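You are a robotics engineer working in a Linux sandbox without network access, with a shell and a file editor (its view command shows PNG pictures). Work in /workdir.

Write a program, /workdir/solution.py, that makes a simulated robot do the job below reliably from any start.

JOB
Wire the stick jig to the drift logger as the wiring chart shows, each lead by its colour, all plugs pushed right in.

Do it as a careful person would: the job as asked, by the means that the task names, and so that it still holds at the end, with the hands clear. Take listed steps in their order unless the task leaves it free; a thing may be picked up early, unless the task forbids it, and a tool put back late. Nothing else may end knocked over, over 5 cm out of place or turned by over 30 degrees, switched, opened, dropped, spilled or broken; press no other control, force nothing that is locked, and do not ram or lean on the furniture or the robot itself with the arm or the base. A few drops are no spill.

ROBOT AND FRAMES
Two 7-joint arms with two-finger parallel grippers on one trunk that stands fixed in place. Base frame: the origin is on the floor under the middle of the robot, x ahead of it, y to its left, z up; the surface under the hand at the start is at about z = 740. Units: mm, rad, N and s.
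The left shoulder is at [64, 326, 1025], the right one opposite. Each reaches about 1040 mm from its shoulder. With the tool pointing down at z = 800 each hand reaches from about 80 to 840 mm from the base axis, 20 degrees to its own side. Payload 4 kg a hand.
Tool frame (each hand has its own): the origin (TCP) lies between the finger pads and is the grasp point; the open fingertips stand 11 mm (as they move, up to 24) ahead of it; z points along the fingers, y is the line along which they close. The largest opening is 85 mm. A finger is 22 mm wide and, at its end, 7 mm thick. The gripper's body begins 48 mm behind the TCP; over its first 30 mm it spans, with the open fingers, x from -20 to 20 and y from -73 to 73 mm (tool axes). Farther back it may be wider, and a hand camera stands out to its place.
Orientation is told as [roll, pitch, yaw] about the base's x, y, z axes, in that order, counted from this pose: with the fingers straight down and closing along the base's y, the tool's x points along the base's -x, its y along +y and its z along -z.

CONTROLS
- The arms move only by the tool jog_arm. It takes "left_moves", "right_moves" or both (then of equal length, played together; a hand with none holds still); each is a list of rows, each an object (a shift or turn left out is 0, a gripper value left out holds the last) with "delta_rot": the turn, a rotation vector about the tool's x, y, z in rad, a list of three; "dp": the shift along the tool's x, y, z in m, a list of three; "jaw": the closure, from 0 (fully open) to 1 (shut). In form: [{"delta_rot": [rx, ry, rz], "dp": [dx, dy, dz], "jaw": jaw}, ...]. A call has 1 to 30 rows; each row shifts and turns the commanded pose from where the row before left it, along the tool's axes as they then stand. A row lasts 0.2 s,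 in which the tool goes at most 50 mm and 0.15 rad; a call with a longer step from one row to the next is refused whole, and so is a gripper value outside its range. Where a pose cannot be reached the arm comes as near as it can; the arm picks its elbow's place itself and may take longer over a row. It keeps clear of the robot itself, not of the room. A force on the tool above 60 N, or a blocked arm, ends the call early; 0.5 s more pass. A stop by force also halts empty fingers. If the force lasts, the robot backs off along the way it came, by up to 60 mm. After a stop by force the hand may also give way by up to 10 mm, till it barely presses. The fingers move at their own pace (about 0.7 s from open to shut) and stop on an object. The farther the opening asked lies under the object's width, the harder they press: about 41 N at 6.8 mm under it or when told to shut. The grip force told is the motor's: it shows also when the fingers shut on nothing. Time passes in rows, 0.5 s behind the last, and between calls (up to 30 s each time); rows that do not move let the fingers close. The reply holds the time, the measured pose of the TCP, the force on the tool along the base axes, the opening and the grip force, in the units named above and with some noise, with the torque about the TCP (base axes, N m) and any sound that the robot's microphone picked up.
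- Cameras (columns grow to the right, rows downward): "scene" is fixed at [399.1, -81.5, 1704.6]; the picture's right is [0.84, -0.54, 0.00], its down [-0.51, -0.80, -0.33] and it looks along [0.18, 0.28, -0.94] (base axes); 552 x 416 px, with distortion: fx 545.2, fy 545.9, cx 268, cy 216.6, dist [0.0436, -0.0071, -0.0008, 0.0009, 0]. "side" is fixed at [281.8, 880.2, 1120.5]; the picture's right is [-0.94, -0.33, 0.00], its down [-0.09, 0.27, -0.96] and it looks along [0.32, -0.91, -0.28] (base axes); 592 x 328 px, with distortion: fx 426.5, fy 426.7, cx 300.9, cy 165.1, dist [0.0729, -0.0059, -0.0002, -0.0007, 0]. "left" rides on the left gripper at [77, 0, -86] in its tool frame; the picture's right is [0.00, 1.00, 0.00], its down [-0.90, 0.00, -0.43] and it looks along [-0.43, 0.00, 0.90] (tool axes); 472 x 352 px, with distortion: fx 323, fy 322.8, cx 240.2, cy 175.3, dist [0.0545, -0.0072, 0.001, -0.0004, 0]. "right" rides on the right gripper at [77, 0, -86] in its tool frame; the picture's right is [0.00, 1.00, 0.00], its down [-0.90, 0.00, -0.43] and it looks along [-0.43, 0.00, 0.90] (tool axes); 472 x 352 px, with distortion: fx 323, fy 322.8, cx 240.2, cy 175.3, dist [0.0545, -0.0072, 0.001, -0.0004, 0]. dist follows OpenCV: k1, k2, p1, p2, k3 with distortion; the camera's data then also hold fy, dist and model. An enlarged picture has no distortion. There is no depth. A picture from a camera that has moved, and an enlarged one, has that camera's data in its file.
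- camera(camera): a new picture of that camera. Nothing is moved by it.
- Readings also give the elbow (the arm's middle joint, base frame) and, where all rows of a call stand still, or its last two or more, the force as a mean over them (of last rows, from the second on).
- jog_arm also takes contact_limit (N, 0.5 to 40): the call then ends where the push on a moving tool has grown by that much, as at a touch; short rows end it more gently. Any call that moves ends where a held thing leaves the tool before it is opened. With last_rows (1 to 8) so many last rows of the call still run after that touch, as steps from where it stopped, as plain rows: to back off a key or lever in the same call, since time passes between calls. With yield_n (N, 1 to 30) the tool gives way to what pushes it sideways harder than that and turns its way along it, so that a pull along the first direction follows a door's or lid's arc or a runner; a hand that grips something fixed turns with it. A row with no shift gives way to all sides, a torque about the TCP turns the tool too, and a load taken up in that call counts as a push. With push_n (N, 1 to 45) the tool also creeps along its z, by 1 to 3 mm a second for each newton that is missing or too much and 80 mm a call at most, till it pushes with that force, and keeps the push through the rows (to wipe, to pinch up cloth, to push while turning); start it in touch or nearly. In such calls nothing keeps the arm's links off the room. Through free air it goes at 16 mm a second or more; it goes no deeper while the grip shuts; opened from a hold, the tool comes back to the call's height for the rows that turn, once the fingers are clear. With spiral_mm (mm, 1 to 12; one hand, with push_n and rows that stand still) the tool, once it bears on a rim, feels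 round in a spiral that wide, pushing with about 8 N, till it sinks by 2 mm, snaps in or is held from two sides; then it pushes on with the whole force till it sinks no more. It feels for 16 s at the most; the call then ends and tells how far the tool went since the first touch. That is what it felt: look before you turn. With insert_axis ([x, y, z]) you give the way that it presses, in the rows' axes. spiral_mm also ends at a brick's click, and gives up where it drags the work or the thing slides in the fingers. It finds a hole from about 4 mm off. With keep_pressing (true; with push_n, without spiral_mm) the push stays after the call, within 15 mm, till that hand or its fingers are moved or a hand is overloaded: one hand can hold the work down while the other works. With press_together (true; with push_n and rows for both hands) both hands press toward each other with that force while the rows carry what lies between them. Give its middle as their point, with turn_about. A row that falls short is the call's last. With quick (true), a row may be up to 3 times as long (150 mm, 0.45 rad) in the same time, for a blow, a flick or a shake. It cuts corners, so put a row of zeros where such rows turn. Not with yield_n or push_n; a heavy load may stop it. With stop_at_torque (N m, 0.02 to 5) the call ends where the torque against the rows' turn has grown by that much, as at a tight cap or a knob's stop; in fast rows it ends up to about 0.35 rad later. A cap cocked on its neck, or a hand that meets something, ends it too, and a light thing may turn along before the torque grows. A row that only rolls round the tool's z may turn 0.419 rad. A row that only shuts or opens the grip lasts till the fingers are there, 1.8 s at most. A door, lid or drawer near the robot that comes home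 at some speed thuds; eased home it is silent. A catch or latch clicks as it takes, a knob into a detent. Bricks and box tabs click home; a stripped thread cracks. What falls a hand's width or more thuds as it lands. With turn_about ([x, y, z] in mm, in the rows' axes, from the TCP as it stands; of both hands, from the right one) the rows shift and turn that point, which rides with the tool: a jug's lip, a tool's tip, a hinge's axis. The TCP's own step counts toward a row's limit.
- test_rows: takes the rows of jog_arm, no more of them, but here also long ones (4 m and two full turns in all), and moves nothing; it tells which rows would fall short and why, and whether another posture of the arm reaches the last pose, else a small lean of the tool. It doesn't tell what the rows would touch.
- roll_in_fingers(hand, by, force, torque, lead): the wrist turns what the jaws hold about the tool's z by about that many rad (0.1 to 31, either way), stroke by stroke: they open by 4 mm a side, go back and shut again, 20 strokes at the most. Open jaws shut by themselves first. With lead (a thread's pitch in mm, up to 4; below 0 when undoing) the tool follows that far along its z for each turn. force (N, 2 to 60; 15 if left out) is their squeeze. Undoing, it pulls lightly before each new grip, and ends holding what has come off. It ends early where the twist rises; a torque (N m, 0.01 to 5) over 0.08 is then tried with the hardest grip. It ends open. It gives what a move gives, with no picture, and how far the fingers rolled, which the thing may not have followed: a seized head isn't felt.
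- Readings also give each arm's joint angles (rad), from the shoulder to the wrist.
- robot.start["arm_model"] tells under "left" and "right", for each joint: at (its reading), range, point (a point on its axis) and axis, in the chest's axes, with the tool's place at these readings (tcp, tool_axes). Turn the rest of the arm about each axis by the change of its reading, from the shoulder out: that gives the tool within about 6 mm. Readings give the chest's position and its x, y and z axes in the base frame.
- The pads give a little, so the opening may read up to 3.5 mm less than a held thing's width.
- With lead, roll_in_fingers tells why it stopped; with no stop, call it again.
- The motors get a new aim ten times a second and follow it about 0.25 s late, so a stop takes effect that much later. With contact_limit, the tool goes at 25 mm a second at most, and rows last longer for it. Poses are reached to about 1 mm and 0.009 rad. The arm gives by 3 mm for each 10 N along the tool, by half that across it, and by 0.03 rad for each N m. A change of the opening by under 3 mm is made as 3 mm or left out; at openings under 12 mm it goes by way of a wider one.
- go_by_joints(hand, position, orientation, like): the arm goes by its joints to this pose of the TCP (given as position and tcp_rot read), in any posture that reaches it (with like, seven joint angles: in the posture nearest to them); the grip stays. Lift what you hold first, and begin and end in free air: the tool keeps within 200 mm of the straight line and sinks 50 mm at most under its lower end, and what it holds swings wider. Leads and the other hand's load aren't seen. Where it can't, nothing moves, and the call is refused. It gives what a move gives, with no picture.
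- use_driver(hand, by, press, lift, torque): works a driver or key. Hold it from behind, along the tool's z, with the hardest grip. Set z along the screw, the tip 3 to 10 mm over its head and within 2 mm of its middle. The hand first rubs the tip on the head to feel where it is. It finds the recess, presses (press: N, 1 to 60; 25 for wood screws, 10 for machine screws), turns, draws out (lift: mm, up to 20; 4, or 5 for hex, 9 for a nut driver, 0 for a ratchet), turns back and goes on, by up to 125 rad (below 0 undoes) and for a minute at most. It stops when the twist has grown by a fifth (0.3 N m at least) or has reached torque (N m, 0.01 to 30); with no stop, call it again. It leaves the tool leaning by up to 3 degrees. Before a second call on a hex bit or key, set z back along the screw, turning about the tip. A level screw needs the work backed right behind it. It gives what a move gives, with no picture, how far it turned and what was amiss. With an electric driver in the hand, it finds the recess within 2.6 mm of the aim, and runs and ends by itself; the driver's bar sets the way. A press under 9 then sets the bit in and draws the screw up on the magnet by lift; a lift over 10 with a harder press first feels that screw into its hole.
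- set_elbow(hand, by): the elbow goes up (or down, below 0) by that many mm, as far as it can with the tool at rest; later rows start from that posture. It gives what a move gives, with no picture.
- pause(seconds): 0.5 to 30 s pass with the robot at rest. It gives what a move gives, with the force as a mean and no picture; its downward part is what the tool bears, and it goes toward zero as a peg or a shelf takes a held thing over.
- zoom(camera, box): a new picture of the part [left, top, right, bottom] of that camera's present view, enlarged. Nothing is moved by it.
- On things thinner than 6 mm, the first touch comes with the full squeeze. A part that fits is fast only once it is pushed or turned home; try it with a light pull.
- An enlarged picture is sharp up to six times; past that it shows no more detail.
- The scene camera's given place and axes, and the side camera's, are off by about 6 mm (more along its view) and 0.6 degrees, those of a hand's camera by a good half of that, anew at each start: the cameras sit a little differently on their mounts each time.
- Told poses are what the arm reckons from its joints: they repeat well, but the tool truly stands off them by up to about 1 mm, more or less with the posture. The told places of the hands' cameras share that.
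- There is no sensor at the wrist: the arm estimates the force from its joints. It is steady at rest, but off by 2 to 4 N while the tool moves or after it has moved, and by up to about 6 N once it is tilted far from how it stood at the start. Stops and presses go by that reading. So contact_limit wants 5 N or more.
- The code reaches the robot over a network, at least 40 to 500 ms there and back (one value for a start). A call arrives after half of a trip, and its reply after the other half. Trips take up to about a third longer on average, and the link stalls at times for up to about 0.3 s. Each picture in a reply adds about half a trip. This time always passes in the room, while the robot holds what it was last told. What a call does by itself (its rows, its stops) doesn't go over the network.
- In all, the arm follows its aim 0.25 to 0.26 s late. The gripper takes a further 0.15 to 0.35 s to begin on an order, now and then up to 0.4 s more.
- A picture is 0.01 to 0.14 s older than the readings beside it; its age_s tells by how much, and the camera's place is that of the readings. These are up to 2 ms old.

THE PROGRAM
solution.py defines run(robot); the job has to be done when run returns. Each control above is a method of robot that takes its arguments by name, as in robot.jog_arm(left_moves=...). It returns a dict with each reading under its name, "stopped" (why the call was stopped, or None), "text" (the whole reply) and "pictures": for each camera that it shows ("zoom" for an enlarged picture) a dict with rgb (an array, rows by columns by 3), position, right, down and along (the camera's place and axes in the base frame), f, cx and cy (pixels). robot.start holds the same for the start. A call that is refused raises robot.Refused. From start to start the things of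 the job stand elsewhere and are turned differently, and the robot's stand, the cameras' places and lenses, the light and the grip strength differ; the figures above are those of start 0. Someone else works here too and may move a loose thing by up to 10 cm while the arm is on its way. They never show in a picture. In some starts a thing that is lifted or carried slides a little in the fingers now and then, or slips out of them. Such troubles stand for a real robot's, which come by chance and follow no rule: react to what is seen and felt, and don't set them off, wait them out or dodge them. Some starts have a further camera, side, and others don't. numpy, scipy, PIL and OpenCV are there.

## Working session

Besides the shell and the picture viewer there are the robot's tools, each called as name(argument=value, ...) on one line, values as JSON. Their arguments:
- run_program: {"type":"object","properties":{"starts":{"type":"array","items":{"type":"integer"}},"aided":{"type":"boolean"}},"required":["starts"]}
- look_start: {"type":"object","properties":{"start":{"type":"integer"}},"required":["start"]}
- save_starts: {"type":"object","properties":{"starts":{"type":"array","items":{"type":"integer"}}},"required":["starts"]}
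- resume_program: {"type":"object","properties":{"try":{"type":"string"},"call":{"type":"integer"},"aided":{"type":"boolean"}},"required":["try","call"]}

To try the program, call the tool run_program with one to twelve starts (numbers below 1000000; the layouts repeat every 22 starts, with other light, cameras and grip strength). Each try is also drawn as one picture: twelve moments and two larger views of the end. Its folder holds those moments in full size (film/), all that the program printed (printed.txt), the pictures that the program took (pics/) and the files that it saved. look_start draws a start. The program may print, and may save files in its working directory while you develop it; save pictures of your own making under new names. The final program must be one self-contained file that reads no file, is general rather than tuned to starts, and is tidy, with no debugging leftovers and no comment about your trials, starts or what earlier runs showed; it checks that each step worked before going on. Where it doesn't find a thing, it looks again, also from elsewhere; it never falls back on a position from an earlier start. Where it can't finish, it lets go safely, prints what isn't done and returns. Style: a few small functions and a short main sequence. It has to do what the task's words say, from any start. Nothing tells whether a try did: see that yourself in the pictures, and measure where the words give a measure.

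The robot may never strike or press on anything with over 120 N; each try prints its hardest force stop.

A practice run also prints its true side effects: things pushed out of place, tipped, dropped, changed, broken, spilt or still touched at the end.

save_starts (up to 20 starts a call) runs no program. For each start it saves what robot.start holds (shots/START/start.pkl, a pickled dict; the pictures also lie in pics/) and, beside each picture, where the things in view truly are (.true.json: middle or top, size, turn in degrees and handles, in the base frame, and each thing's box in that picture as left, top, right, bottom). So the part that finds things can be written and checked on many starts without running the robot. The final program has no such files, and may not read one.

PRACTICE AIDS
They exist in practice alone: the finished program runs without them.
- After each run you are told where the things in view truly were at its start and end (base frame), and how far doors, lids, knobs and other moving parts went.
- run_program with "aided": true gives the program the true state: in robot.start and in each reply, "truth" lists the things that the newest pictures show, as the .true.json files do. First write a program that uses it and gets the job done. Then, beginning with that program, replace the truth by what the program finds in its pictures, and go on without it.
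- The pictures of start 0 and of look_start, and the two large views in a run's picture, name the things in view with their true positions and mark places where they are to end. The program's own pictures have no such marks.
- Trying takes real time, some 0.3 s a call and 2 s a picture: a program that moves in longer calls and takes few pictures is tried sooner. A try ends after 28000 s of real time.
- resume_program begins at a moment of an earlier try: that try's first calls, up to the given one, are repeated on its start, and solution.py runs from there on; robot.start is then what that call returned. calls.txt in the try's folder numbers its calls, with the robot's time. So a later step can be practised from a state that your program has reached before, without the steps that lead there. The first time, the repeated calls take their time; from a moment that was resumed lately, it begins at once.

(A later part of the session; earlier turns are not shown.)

run_program(starts=[220,221,222,223,224,225,226,227,228,229,230])

```text
start 220: the program ran to its end; ended at 516 s after 342 calls; force stops 0; side effects: none; picture: runs/027_start220/film.png
truly, at the start (base frame, mm): yellow lead middle [541.0, 155.0, 742.0]; yellow plug middle [542.0, 344.0, 746.0], turned -180.0 degrees; yellow plug middle [541.0, -35.0, 746.0], turned 180.0 degrees; blue lead middle [670.0, 153.0, 742.0]; blue plug middle [673.0, 343.0, 746.0], turned 179.0 degrees; blue plug middle [666.0, -36.0, 746.0], turned 179.0 degrees; green lead middle [495.0, 104.0, 742.0]; green plug middle [484.0, 294.0, 746.0], turned -176.0 degrees; green plug middle [508.0, -85.0, 746.0], turned -176.0 degrees; red lead middle [593.0, 153.0, 742.0]; red plug middle [604.0, 342.0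, 746.0], turned 177.0 degrees; red plug middle [584.0, -36.0, 746.0], turned 177.0 degrees; lock ring middle [542.0, -221.0, 773.0], turned -90.0 degrees; new stick middle [655.0, -193.0, 762.0], turned -90.0 degrees; green tray middle [657.0, -220.0, 746.0], turned -90.0 degrees; new stick middle [655.0, -247.0, 762.0], turned -90.0 degrees
truly, at the end (base frame, mm): yellow lead middle [588.0, 139.0, 762.0]; yellow plug middle [663.0, 258.0, 774.0], turned 100.0 degrees; yellow plug middle [689.0, 37.0, 774.0], turned 30.0 degrees; blue lead middle [588.0, 140.0, 759.0]; blue plug middle [668.0, 228.0, 774.0], turned 100.0 degrees; blue plug middle [689.0, 99.0, 774.0], turned 89.0 degrees; green lead middle [588.0, 96.0, 764.0]; green plug middle [674.0, 198.0, 774.0], turned 100.0 degrees; green plug middle [689.0, 6.0, 774.0], turned -92.0 degrees; red lead middle [590.0, 95.0, 758.0]; red plug middle [680.0, 167.0, 774.0], turned 100.0 degrees; red plug middle [689.0, 68.0, 774.0], turned -81.0 degrees; lock ring middle [542.0, -221.0, 773.0], turned -90.0 degrees; handheld middle [530.0, -305.0, 760.0], turned -90.0 degrees; button pad middle [517.0, 427.0, 755.0], turned -90.0 degrees; lock ring middle [542.0, -389.0, 773.0], turned -90.0 degrees
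All four leads are wired as the chart shows.

start 221: the program ran to its end; ended at 550 s after 312 calls; force stops 0; side effects: none; picture: runs/027_start221/film.png
truly, at the start (base frame, mm): yellow lead middle [531.0, 34.0, 742.0]; yellow plug middle [521.0, 223.0, 746.0], turned -177.0 degrees; yellow plug middle [543.0, -155.0, 746.0], turned -177.0 degrees; blue lead middle [633.0, -2.0, 742.0]; blue plug middle [610.0, 186.0, 746.0], turned -173.0 degrees; blue plug middle [656.0, -190.0, 746.0], turned -173.0 degrees; green lead middle [498.0, -12.0, 742.0]; green plug middle [488.0, 177.0, 746.0], turned -177.0 degrees; green plug middle [509.0, -201.0, 746.0], turned -177.0 degrees; red lead middle [587.0, 9.0, 742.0]; red plug middle [570.0, 197.0, 746.0], turned -175.0 degrees; red plug middle [606.0, -180.0, 746.0], turned -175.0 degrees; lock ring middle [542.0, -321.0, 773.0], turned -90.0 degrees; handheld middle [530.0, -405.0, 760.0], turned -90.0 degrees; new stick middle [655.0, -293.0, 762.0], turned -90.0 degrees; new stick middle [655.0, -347.0, 762.0], turned -90.0 degrees
truly, at the end (base frame, mm): yellow lead middle [598.0, 47.0, 764.0]; yellow plug middle [673.0, 171.0, 774.0], turned 88.0 degrees; yellow plug middle [690.0, -63.0, 774.0], turned 82.0 degrees; blue lead middle [588.0, 54.0, 757.0]; blue plug middle [672.0, 140.0, 774.0], turned 88.0 degrees; blue plug middle [690.0, -1.0, 774.0], turned 89.0 degrees; green lead middle [590.0, 9.0, 760.0]; green plug middle [671.0, 109.0, 774.0], turned 88.0 degrees; green plug middle [689.0, -94.0, 774.0], turned -62.0 degrees; red lead middle [593.0, 16.0, 761.0]; red plug middle [670.0, 78.0, 774.0], turned 88.0 degrees; red plug middle [690.0, -32.0,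 774.0], turned 90.0 degrees; lock ring middle [542.0, -321.0, 773.0], turned -90.0 degrees; direction pad middle [517.0, 381.0, 754.0], turned -90.0 degrees; button pad middle [517.0, 327.0, 755.0], turned -90.0 degrees; handheld middle [530.0, -405.0, 760.0], turned -90.0 degrees
All four leads are wired as the chart shows.

start 222: the program ran to its end; ended at 578 s after 342 calls; force stops 0; side effects: none; picture: runs/027_start222/film.png
truly, at the start (base frame, mm): yellow lead middle [536.0, -34.0, 742.0]; yellow plug middle [535.0, 156.0, 746.0], turned -179.0 degrees; yellow plug middle [538.0, -223.0, 746.0], turned -179.0 degrees; blue lead middle [658.0, -75.0, 742.0]; blue plug middle [639.0, 114.0, 746.0], turned -175.0 degrees; blue plug middle [675.0, -263.0, 746.0], turned -175.0 degrees; green lead middle [488.0, -10.0, 742.0]; green plug middle [475.0, 179.0, 746.0], turned -176.0 degrees; green plug middle [503.0, -199.0, 746.0], turned -176.0 degrees; red lead middle [588.0, -72.0, 742.0]; red plug middle [579.0, 117.0, 746.0], turned -177.0 degrees; red plug middle [598.0, -261.0, 746.0], turned -177.0 degrees; button pad middle [517.0, 277.0, 755.0], turned -90.0 degrees; menu key strip middle [577.0, 304.0, 754.0], turned -90.0 degrees; stick jig middle [711.0, 64.0, 785.0], turned -92.0 degrees; plug-in stick module middle [639.0, 277.0, 756.0], turned -90.0 degrees
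truly, at the end (base frame, mm): yellow lead middle [592.0, -10.0, 763.0]; yellow plug middle [665.0, 112.0, 774.0], turned 88.0 degrees; yellow plug middle [690.0, -113.0, 774.0], turned 80.0 degrees; blue lead middle [583.0, -1.0, 756.0]; blue plug middle [664.0, 81.0, 774.0], turned 88.0 degrees; blue plug middle [690.0, -52.0, 774.0], turned 42.0 degrees; green lead middle [585.0, -47.0, 760.0]; green plug middle [663.0, 50.0, 774.0], turned 88.0 degrees; green plug middle [690.0, -144.0, 774.0], turned 79.0 degrees; red lead middle [590.0, -47.0, 761.0]; red plug middle [662.0, 19.0, 774.0], turned 88.0 degrees; red plug middle [690.0, -82.0, 774.0], turned -87.0 degrees; lock ring middle [542.0, -371.0, 773.0], turned -90.0 degrees; direction pad middle [517.0, 331.0, 754.0], turned -90.0 degrees; button pad middle [517.0, 277.0, 755.0], turned -90.0 degrees; menu key strip middle [577.0, 304.0, 754.0], turned -90.0 degrees
All four leads are wired as the chart shows.

start 223: the program ran to its end; ended at 585 s after 325 calls; force stops 0; side effects: none; picture: runs/027_start223/film.png
truly, at the start (base frame, mm): yellow lead middle [529.0, 32.0, 742.0]; yellow plug middle [524.0, 221.0, 746.0], turned -178.0 degrees; yellow plug middle [535.0, -158.0, 746.0], turned -178.0 degrees; blue lead middle [630.0, 19.0, 742.0]; blue plug middle [622.0, 209.0, 746.0], turned -178.0 degrees; blue plug middle [636.0, -170.0, 746.0], turned -178.0 degrees; green lead middle [483.0, 33.0, 742.0]; green plug middle [486.0, 223.0, 746.0], turned 179.0 degrees; green plug middle [482.0, -156.0, 746.0], turned 179.0 degrees; red lead middle [579.0, 16.0, 742.0]; red plug middle [577.0, 206.0, 746.0], turned -179.0 degrees; red plug middle [581.0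, -173.0, 746.0], turned -179.0 degrees; button pad middle [517.0, 327.0, 755.0], turned -90.0 degrees; menu key strip middle [577.0, 354.0, 754.0], turned -90.0 degrees; direction pad middle [517.0, 381.0, 754.0], turned -90.0 degrees; plug-in stick module middle [639.0, 327.0, 756.0], turned -90.0 degrees
truly, at the end (base frame, mm): yellow lead middle [604.0, 45.0, 763.0]; yellow plug middle [689.0, 164.0, 774.0], turned 90.0 degrees; yellow plug middle [689.0, -63.0, 774.0], turned -90.0 degrees; blue lead middle [594.0, 55.0, 757.0]; blue plug middle [689.0, 134.0, 774.0], turned 90.0 degrees; blue plug middle [689.0, -1.0, 774.0], turned 88.0 degrees; green lead middle [598.0, 8.0, 761.0]; green plug middle [690.0, 103.0, 774.0], turned 90.0 degrees; green plug middle [690.0, -94.0, 774.0], turned -89.0 degrees; red lead middle [600.0, 13.0, 761.0]; red plug middle [690.0, 72.0, 774.0], turned 90.0 degrees; red plug middle [690.0, -32.0, 774.0], turned 89.0 degrees; lock ring middle [542.0, -321.0, 773.0], turned -90.0 degrees; direction pad middle [517.0, 381.0, 754.0], turned -90.0 degrees; button pad middle [517.0, 327.0, 755.0], turned -90.0 degrees; handheld middle [530.0, -405.0, 760.0], turned -90.0 degrees
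All four leads are wired as the chart shows.

start 224: the program ran to its end; ended at 530 s after 355 calls; force stops 0; side effects: none; picture: runs/027_start224/film.png
truly, at the start (base frame, mm): yellow lead middle [532.0, 6.0, 742.0]; yellow plug middle [535.0, 195.0, 746.0], turned 179.0 degrees; yellow plug middle [531.0, -184.0, 746.0], turned 179.0 degrees; blue lead middle [689.0, -17.0, 742.0]; blue plug middle [669.0, 171.0, 746.0], turned -174.0 degrees; blue plug middle [710.0, -206.0, 746.0], turned -174.0 degrees; green lead middle [486.0, 29.0, 742.0]; green plug middle [486.0, 219.0, 746.0], turned -180.0 degrees; green plug middle [487.0, -160.0, 746.0], turned -180.0 degrees; red lead middle [587.0, -6.0, 742.0]; red plug middle [579.0, 184.0, 746.0], turned -177.0 degrees; red plug middle [598.0, -195.0, 746.0], turned -177.0 degrees; lock ring middle [542.0, -321.0, 773.0], turned -90.0 degrees; new stick middle [655.0, -293.0, 762.0], turned -90.0 degrees; drift logger middle [738.0, -48.0, 773.0], turned -90.0 degrees; green tray middle [657.0, -320.0, 746.0], turned -90.0 degrees
truly, at the end (base frame, mm): yellow lead middle [610.0, 49.0, 764.0]; yellow plug middle [702.0, 165.0, 774.0], turned 88.0 degrees; yellow plug middle [690.0, -63.0, 774.0], turned -82.0 degrees; blue lead middle [600.0, 60.0, 759.0]; blue plug middle [701.0, 134.0, 774.0], turned 87.0 degrees; blue plug middle [689.0, -1.0, 774.0], turned 90.0 degrees; green lead middle [603.0, 12.0, 763.0]; green plug middle [699.0, 103.0, 774.0], turned 88.0 degrees; green plug middle [690.0, -94.0, 774.0], turned -89.0 degrees; red lead middle [603.0, 23.0, 762.0]; red plug middle [698.0, 72.0, 774.0], turned 87.0 degrees; red plug middle [689.0, -32.0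, 774.0], turned -84.0 degrees; lock ring middle [542.0, -321.0, 773.0], turned -90.0 degrees; direction pad middle [517.0, 381.0, 754.0], turned -90.0 degrees; button pad middle [517.0, 327.0, 755.0], turned -90.0 degrees; handheld middle [530.0, -405.0, 760.0], turned -90.0 degrees
All four leads are wired as the chart shows.

start 225: the program ran to its end; ended at 636 s after 381 calls; force stops 0; side effects: none; picture: runs/027_start225/film.png
truly, at the start (base frame, mm): yellow lead middle [528.0, 24.0, 742.0]; yellow plug middle [537.0, 213.0, 746.0], turned 178.0 degrees; yellow plug middle [522.0, -166.0, 746.0], turned 178.0 degrees; blue lead middle [623.0, 107.0, 742.0]; blue plug middle [612.0, 296.0, 746.0], turned -175.0 degrees; blue plug middle [639.0, -81.0, 746.0], turned -179.0 degrees; green lead middle [494.0, 104.0, 742.0]; green plug middle [502.0, 294.0, 746.0], turned 178.0 degrees; green plug middle [488.0, -85.0, 746.0], turned 178.0 degrees; red lead middle [632.0, 28.0, 743.0]; red plug middle [650.0, 216.0, 746.0], turned -179.0 degrees; red plug middle [611.0, -159.0, 746.0], turned -179.0 degrees; lock ring middle [542.0, -271.0, 773.0], turned -90.0 degrees; new stick middle [655.0, -243.0, 762.0], turned -90.0 degrees; handheld middle [530.0, -355.0, 760.0], turned -90.0 degrees; button pad middle [517.0, 377.0, 755.0], turned -90.0 degrees
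truly, at the end (base frame, mm): yellow lead middle [604.0, 99.0, 764.0]; yellow plug middle [687.0, 220.0, 774.0], turned 89.0 degrees; yellow plug middle [690.0, -13.0, 774.0], turned -76.0 degrees; blue lead middle [592.0, 117.0, 757.0]; blue plug middle [686.0, 190.0, 774.0], turned 88.0 degrees; blue plug middle [690.0, 49.0, 774.0], turned 78.0 degrees; green lead middle [597.0, 61.0, 761.0]; green plug middle [685.0, 159.0, 774.0], turned 89.0 degrees; green plug middle [690.0, -44.0, 774.0], turned -90.0 degrees; red lead middle [600.0, 62.0, 761.0]; red plug middle [685.0, 128.0, 774.0], turned 88.0 degrees; red plug middle [690.0, 18.0, 774.0], turned 89.0 degrees; lock ring middle [542.0, -271.0, 773.0], turned -90.0 degrees; button pad middle [517.0, 377.0, 755.0], turned -90.0 degrees; direction pad middle [517.0, 431.0, 754.0], turned -90.0 degrees; handheld middle [530.0, -355.0, 760.0], turned -90.0 degrees
All four leads are wired as the chart shows.

start 226: the program ran to its end; ended at 690 s after 382 calls; force stops 0; side effects: none; picture: runs/027_start226/film.png
truly, at the start (base frame, mm): yellow lead middle [531.0, 10.0, 742.0]; yellow plug middle [534.0, 199.0, 746.0], turned 180.0 degrees; yellow plug middle [531.0, -180.0, 746.0], turned 180.0 degrees; blue lead middle [680.0, 4.0, 742.0]; blue plug middle [710.0, 191.0, 746.0], turned 171.0 degrees; blue plug middle [649.0, -183.0, 746.0], turned 171.0 degrees; green lead middle [518.0, -57.0, 742.0]; green plug middle [511.0, 133.0, 746.0], turned -178.0 degrees; green plug middle [527.0, -246.0, 746.0], turned -178.0 degrees; red lead middle [583.0, 17.0, 742.0]; red plug middle [605.0, 205.0, 746.0], turned 174.0 degrees; red plug middle [563.0, -171.0, 746.0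], turned 174.0 degrees; button pad middle [517.0, 277.0, 755.0], turned -90.0 degrees; direction pad middle [517.0, 331.0, 754.0], turned -90.0 degrees; menu key strip middle [577.0, 304.0, 754.0], turned -90.0 degrees; plug-in stick module middle [639.0, 277.0, 756.0], turned -90.0 degrees
truly, at the end (base frame, mm): yellow lead middle [604.0, 3.0, 763.0]; yellow plug middle [690.0, 114.0, 774.0], turned 90.0 degrees; yellow plug middle [690.0, -113.0, 774.0], turned 89.0 degrees; blue lead middle [593.0, 15.0, 757.0]; blue plug middle [690.0, 84.0, 774.0], turned 89.0 degrees; blue plug middle [690.0, -51.0, 774.0], turned 89.0 degrees; green lead middle [598.0, -42.0, 763.0]; green plug middle [690.0, 53.0, 774.0], turned 90.0 degrees; green plug middle [689.0, -144.0, 774.0], turned 79.0 degrees; red lead middle [591.0, -34.0, 757.0]; red plug middle [690.0, 22.0, 774.0], turned 90.0 degrees; red plug middle [689.0, -83.0, 774.0], turned -87.0 degrees; lock ring middle [542.0, -371.0, 773.0], turned -90.0 degrees; direction pad middle [517.0, 331.0, 754.0], turned -90.0 degrees; lower shell middle [530.0, 480.0, 758.0], turned -90.0 degrees; button pad middle [517.0, 277.0, 755.0], turned -90.0 degrees
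All four leads are wired as the chart shows.

start 227: the program ran to its end; ended at 547 s after 360 calls; force stops 0; side effects: none; picture: runs/027_start227/film.png
truly, at the start (base frame, mm): yellow lead middle [524.0, -29.0, 742.0]; yellow plug middle [526.0, 160.0, 746.0], turned 180.0 degrees; yellow plug middle [524.0, -219.0, 746.0], turned 180.0 degrees; blue lead middle [666.0, -83.0, 742.0]; blue plug middle [638.0, 104.0, 746.0], turned -172.0 degrees; blue plug middle [692.0, -271.0, 746.0], turned -172.0 degrees; green lead middle [490.0, -15.0, 742.0]; green plug middle [491.0, 174.0, 746.0], turned -180.0 degrees; green plug middle [491.0, -204.0, 746.0], turned -180.0 degrees; red lead middle [598.0, -35.0, 742.0]; red plug middle [584.0, 154.0, 746.0], turned -176.0 degrees; red plug middle [613.0, -224.0, 746.0], turned -176.0 degrees; lock ring middle [542.0, -371.0, 773.0], turned -90.0 degrees; new stick middle [655.0, -343.0, 762.0], turned -90.0 degrees; drift logger middle [738.0, -98.0, 773.0], turned -90.0 degrees; button pad middle [517.0, 277.0, 755.0], turned -90.0 degrees
truly, at the end (base frame, mm): yellow lead middle [600.0, -1.0, 764.0]; yellow plug middle [677.0, 120.0, 774.0], turned 82.0 degrees; yellow plug middle [689.0, -113.0, 774.0], turned -83.0 degrees; blue lead middle [587.0, 9.0, 756.0]; blue plug middle [672.0, 90.0, 774.0], turned 82.0 degrees; blue plug middle [690.0, -51.0, 774.0], turned -88.0 degrees; green lead middle [589.0, -41.0, 761.0]; green plug middle [668.0, 59.0, 774.0], turned 82.0 degrees; green plug middle [689.0, -144.0, 774.0], turned 80.0 degrees; red lead middle [595.0, -44.0, 762.0]; red plug middle [664.0, 28.0, 774.0], turned 82.0 degrees; red plug middle [689.0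, -82.0, 774.0], turned 85.0 degrees; lock ring middle [542.0, -371.0, 773.0], turned -90.0 degrees; direction pad middle [517.0, 331.0, 754.0], turned -90.0 degrees; lower shell middle [530.0, 480.0, 758.0], turned -90.0 degrees; button pad middle [517.0, 277.0, 755.0], turned -90.0 degrees
All four leads are wired as the chart shows.

start 228: the program ran to its end; ended at 547 s after 319 calls; force stops 0; side effects: none; picture: runs/027_start228/film.png
truly, at the start (base frame, mm): yellow lead middle [532.0, 52.0, 742.0]; yellow plug middle [523.0, 241.0, 746.0], turned -177.0 degrees; yellow plug middle [542.0, -137.0, 746.0], turned -177.0 degrees; blue lead middle [628.0, 32.0, 743.0]; blue plug middle [637.0, 221.0, 746.0], turned 177.0 degrees; blue plug middle [618.0, -157.0, 746.0], turned 177.0 degrees; green lead middle [495.0, 32.0, 742.0]; green plug middle [493.0, 221.0, 746.0], turned -179.0 degrees; green plug middle [499.0, -158.0, 746.0], turned -179.0 degrees; red lead middle [623.0, 24.0, 742.0]; red plug middle [596.0, 212.0, 746.0], turned -171.0 degrees; red plug middle [652.0, -163.0, 746.0], turned -172.0 degrees; lock ring middle [542.0, -321.0, 773.0], turned -90.0 degrees; new stick middle [655.0, -293.0, 762.0], turned -90.0 degrees; button pad middle [517.0, 327.0, 755.0], turned -90.0 degrees; direction pad middle [517.0, 381.0, 754.0], turned -90.0 degrees
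truly, at the end (base frame, mm): yellow lead middle [601.0, 50.0, 763.0]; yellow plug middle [685.0, 160.0, 774.0], turned 89.0 degrees; yellow plug middle [690.0, -63.0, 774.0], turned 89.0 degrees; blue lead middle [594.0, 53.0, 757.0]; blue plug middle [684.0, 130.0, 774.0], turned 89.0 degrees; blue plug middle [690.0, -1.0, 774.0], turned -90.0 degrees; green lead middle [594.0, 6.0, 762.0]; green plug middle [684.0, 98.0, 774.0], turned 89.0 degrees; green plug middle [690.0, -94.0, 774.0], turned -90.0 degrees; red lead middle [589.0, 13.0, 757.0]; red plug middle [683.0, 68.0, 774.0], turned 88.0 degrees; red plug middle [690.0, -32.0, 774.0], turned 67.0 degrees; lock ring middle [542.0, -321.0, 773.0], turned -90.0 degrees; direction pad middle [517.0, 381.0, 754.0], turned -90.0 degrees; button pad middle [517.0, 327.0, 755.0], turned -90.0 degrees; handheld middle [530.0, -405.0, 760.0], turned -90.0 degrees
All four leads are wired as the chart shows.

start 229: the program ran to its end; ended at 634 s after 348 calls; force stops 0; side effects: none; picture: runs/027_start229/film.png
truly, at the start (base frame, mm): yellow lead middle [535.0, 114.0, 742.0]; yellow plug middle [529.0, 303.0, 746.0], turned -178.0 degrees; yellow plug middle [544.0, -75.0, 746.0], turned -178.0 degrees; blue lead middle [672.0, 22.0, 742.0]; blue plug middle [662.0, 211.0, 746.0], turned -177.0 degrees; blue plug middle [680.0, -168.0, 746.0], turned -177.0 degrees; green lead middle [497.0, 63.0, 742.0]; green plug middle [490.0, 252.0, 746.0], turned -178.0 degrees; green plug middle [506.0, -127.0, 746.0], turned -178.0 degrees; red lead middle [592.0, 32.0, 742.0]; red plug middle [590.0, 222.0, 746.0], turned -179.0 degrees; red plug middle [596.0, -157.0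, 746.0], turned -179.0 degrees; button pad middle [517.0, 377.0, 755.0], turned -90.0 degrees; direction pad middle [517.0, 431.0, 754.0], turned -90.0 degrees; lock ring middle [542.0, -271.0, 773.0], turned -90.0 degrees; menu key strip middle [577.0, 404.0, 754.0], turned -90.0 degrees
truly, at the end (base frame, mm): yellow lead middle [604.0, 96.0, 762.0]; yellow plug middle [689.0, 215.0, 774.0], turned 90.0 degrees; yellow plug middle [690.0, -13.0, 774.0], turned 87.0 degrees; blue lead middle [595.0, 104.0, 757.0]; blue plug middle [689.0, 184.0, 774.0], turned 89.0 degrees; blue plug middle [689.0, 49.0, 774.0], turned 89.0 degrees; green lead middle [598.0, 57.0, 761.0]; green plug middle [689.0, 153.0, 774.0], turned 90.0 degrees; green plug middle [690.0, -44.0, 774.0], turned -88.0 degrees; red lead middle [599.0, 67.0, 760.0]; red plug middle [689.0, 122.0, 774.0], turned 90.0 degrees; red plug middle [689.0, 18.0, 774.0], turned -84.0 degrees; lock ring middle [542.0, -271.0, 773.0], turned -90.0 degrees; button pad middle [517.0, 377.0, 755.0], turned -90.0 degrees; direction pad middle [517.0, 431.0, 754.0], turned -90.0 degrees; handheld middle [530.0, -355.0, 760.0], turned -90.0 degrees
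All four leads are wired as the chart shows.

start 230: the program ran to its end; ended at 691 s after 351 calls; force stops 0; side effects: none; picture: runs/027_start230/film.png
truly, at the start (base frame, mm): yellow lead middle [527.0, -35.0, 742.0]; yellow plug middle [547.0, 153.0, 746.0], turned 174.0 degrees; yellow plug middle [510.0, -224.0, 746.0], turned 174.0 degrees; blue lead middle [660.0, 23.0, 742.0]; blue plug middle [631.0, 211.0, 746.0], turned -171.0 degrees; blue plug middle [688.0, -164.0, 746.0], turned -171.0 degrees; green lead middle [482.0, 11.0, 742.0]; green plug middle [490.0, 200.0, 746.0], turned 178.0 degrees; green plug middle [476.0, -178.0, 746.0], turned 178.0 degrees; red lead middle [617.0, 6.0, 742.0]; red plug middle [593.0, 194.0, 746.0], turned -172.0 degrees; red plug middle [643.0, -182.0, 746.0], turned -172.0 degrees; button pad middle [517.0, 327.0, 755.0], turned -90.0 degrees; menu key strip middle [577.0, 354.0, 754.0], turned -90.0 degrees; direction pad middle [517.0, 381.0, 754.0], turned -90.0 degrees; plug-in stick module middle [639.0, 327.0, 756.0], turned -90.0 degrees
truly, at the end (base frame, mm): yellow lead middle [597.0, 43.0, 762.0]; yellow plug middle [677.0, 162.0, 774.0], turned 91.0 degrees; yellow plug middle [689.0, -63.0, 774.0], turned -86.0 degrees; blue lead middle [589.0, 51.0, 756.0]; blue plug middle [678.0, 131.0, 774.0], turned 90.0 degrees; blue plug middle [690.0, -1.0, 774.0], turned -88.0 degrees; green lead middle [592.0, 4.0, 760.0]; green plug middle [678.0, 100.0, 774.0], turned 91.0 degrees; green plug middle [689.0, -94.0, 774.0], turned -84.0 degrees; red lead middle [595.0, 8.0, 760.0]; red plug middle [678.0, 69.0, 774.0], turned 90.0 degrees; red plug middle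 [690.0, -32.0, 774.0], turned -88.0 degrees; lock ring middle [542.0, -321.0, 773.0], turned -90.0 degrees; direction pad middle [517.0, 381.0, 754.0], turned -90.0 degrees; button pad middle [517.0, 327.0, 755.0], turned -90.0 degrees; handheld middle [530.0, -405.0, 760.0], turned -90.0 degrees
All four leads are wired as the chart shows.
```

```bash
cd /workdir; ls runs/027_start220 runs/027_start220/film | head -40; ls runs/027_start220/pics | wc -l; head -5 runs/027_start220/calls.txt; cat runs/027_start220/printed.txt
```

```text
runs/027_start220:
calls.txt
film
film.png
pics
printed.txt
solution.py

runs/027_start220/film:
00_0s.png
01_26s.png
02_50s.png
03_81s.png
04_106s.png
05_135s.png
06_168s.png
07_210s.png
08_261s.png
09_350s.png
10_433s.png
11_516s.png
112
1 3.2 s jog_arm
2 4.8 s go_by_joints
3 6.7 s jog_arm
4 6.8 s camera
5 8.6 s jog_arm
All four leads are wired as the chart shows.
```

View /workdir/runs/027_start224/film.png

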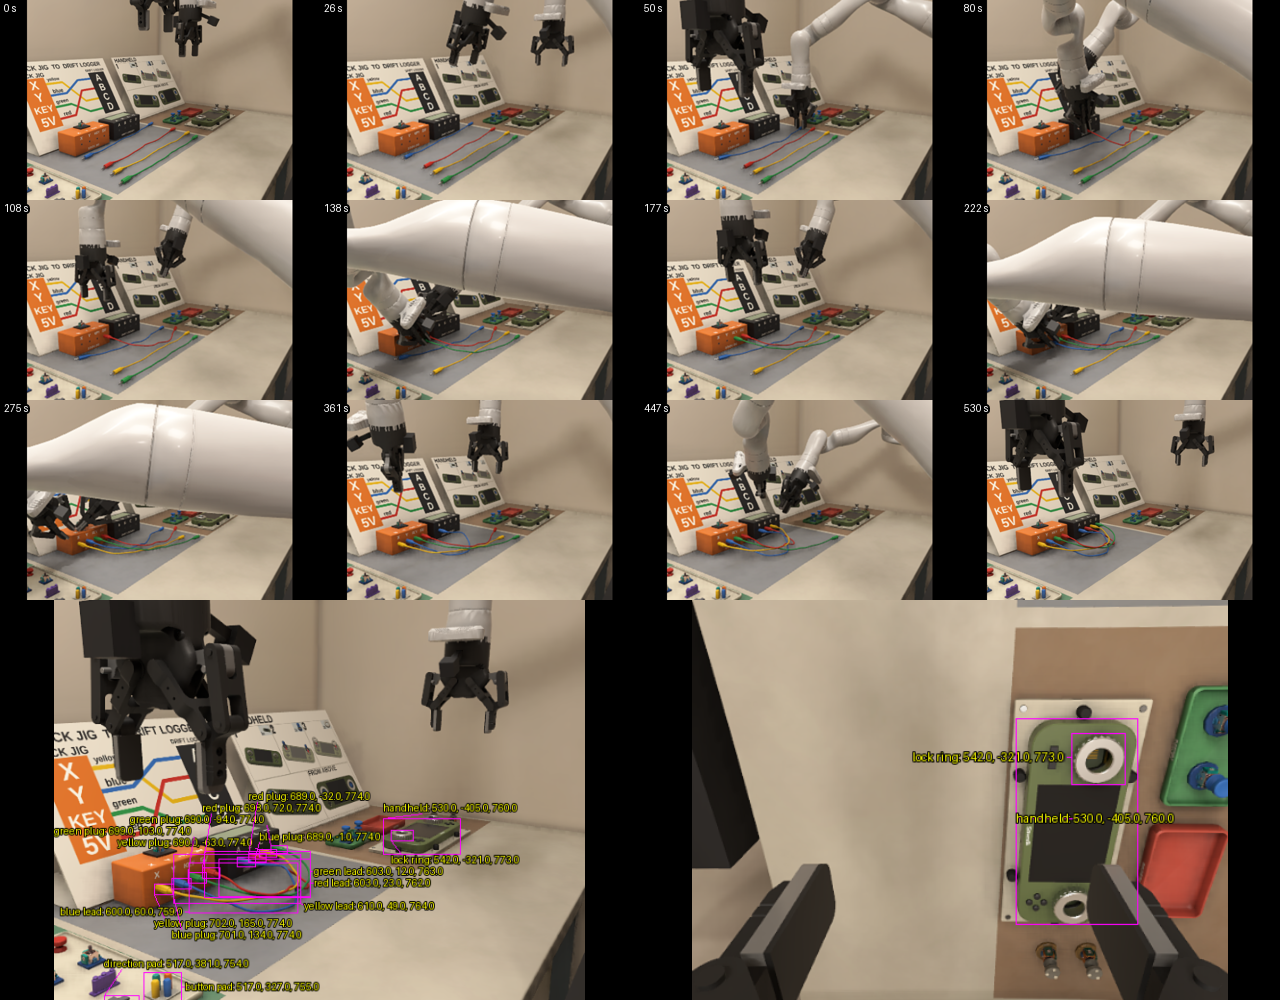

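```bash
cd /workdir && cp main.py main_027.py && ls runs/027_start224/pics | grep png | head -8 | tr '\n' ' ' && ls runs/027_start224/pics | grep png | tail -4 | tr '\n' ' ' && python3 - <<'E'
import cv2,glob,numpy as np
P=sorted(glob.glob('runs/027_start224/pics/*.png'))
P=[p for p in P if not p.split('/')[-1].startswith('000')]
ims=[cv2.resize(cv2.imread(p),(613,457)) for p in (P[2],P[-2],P[-1])]
cv2.imwrite('tmp/a.png',np.hstack(ims))
E
```

```text
000_left.png 000_right.png 000_scene.png 000_side.png 005_right.png 013_left.png 019_left.png 022_left.png 372_zoom.png 387_right.png 393_left.png 398_right.png 
```

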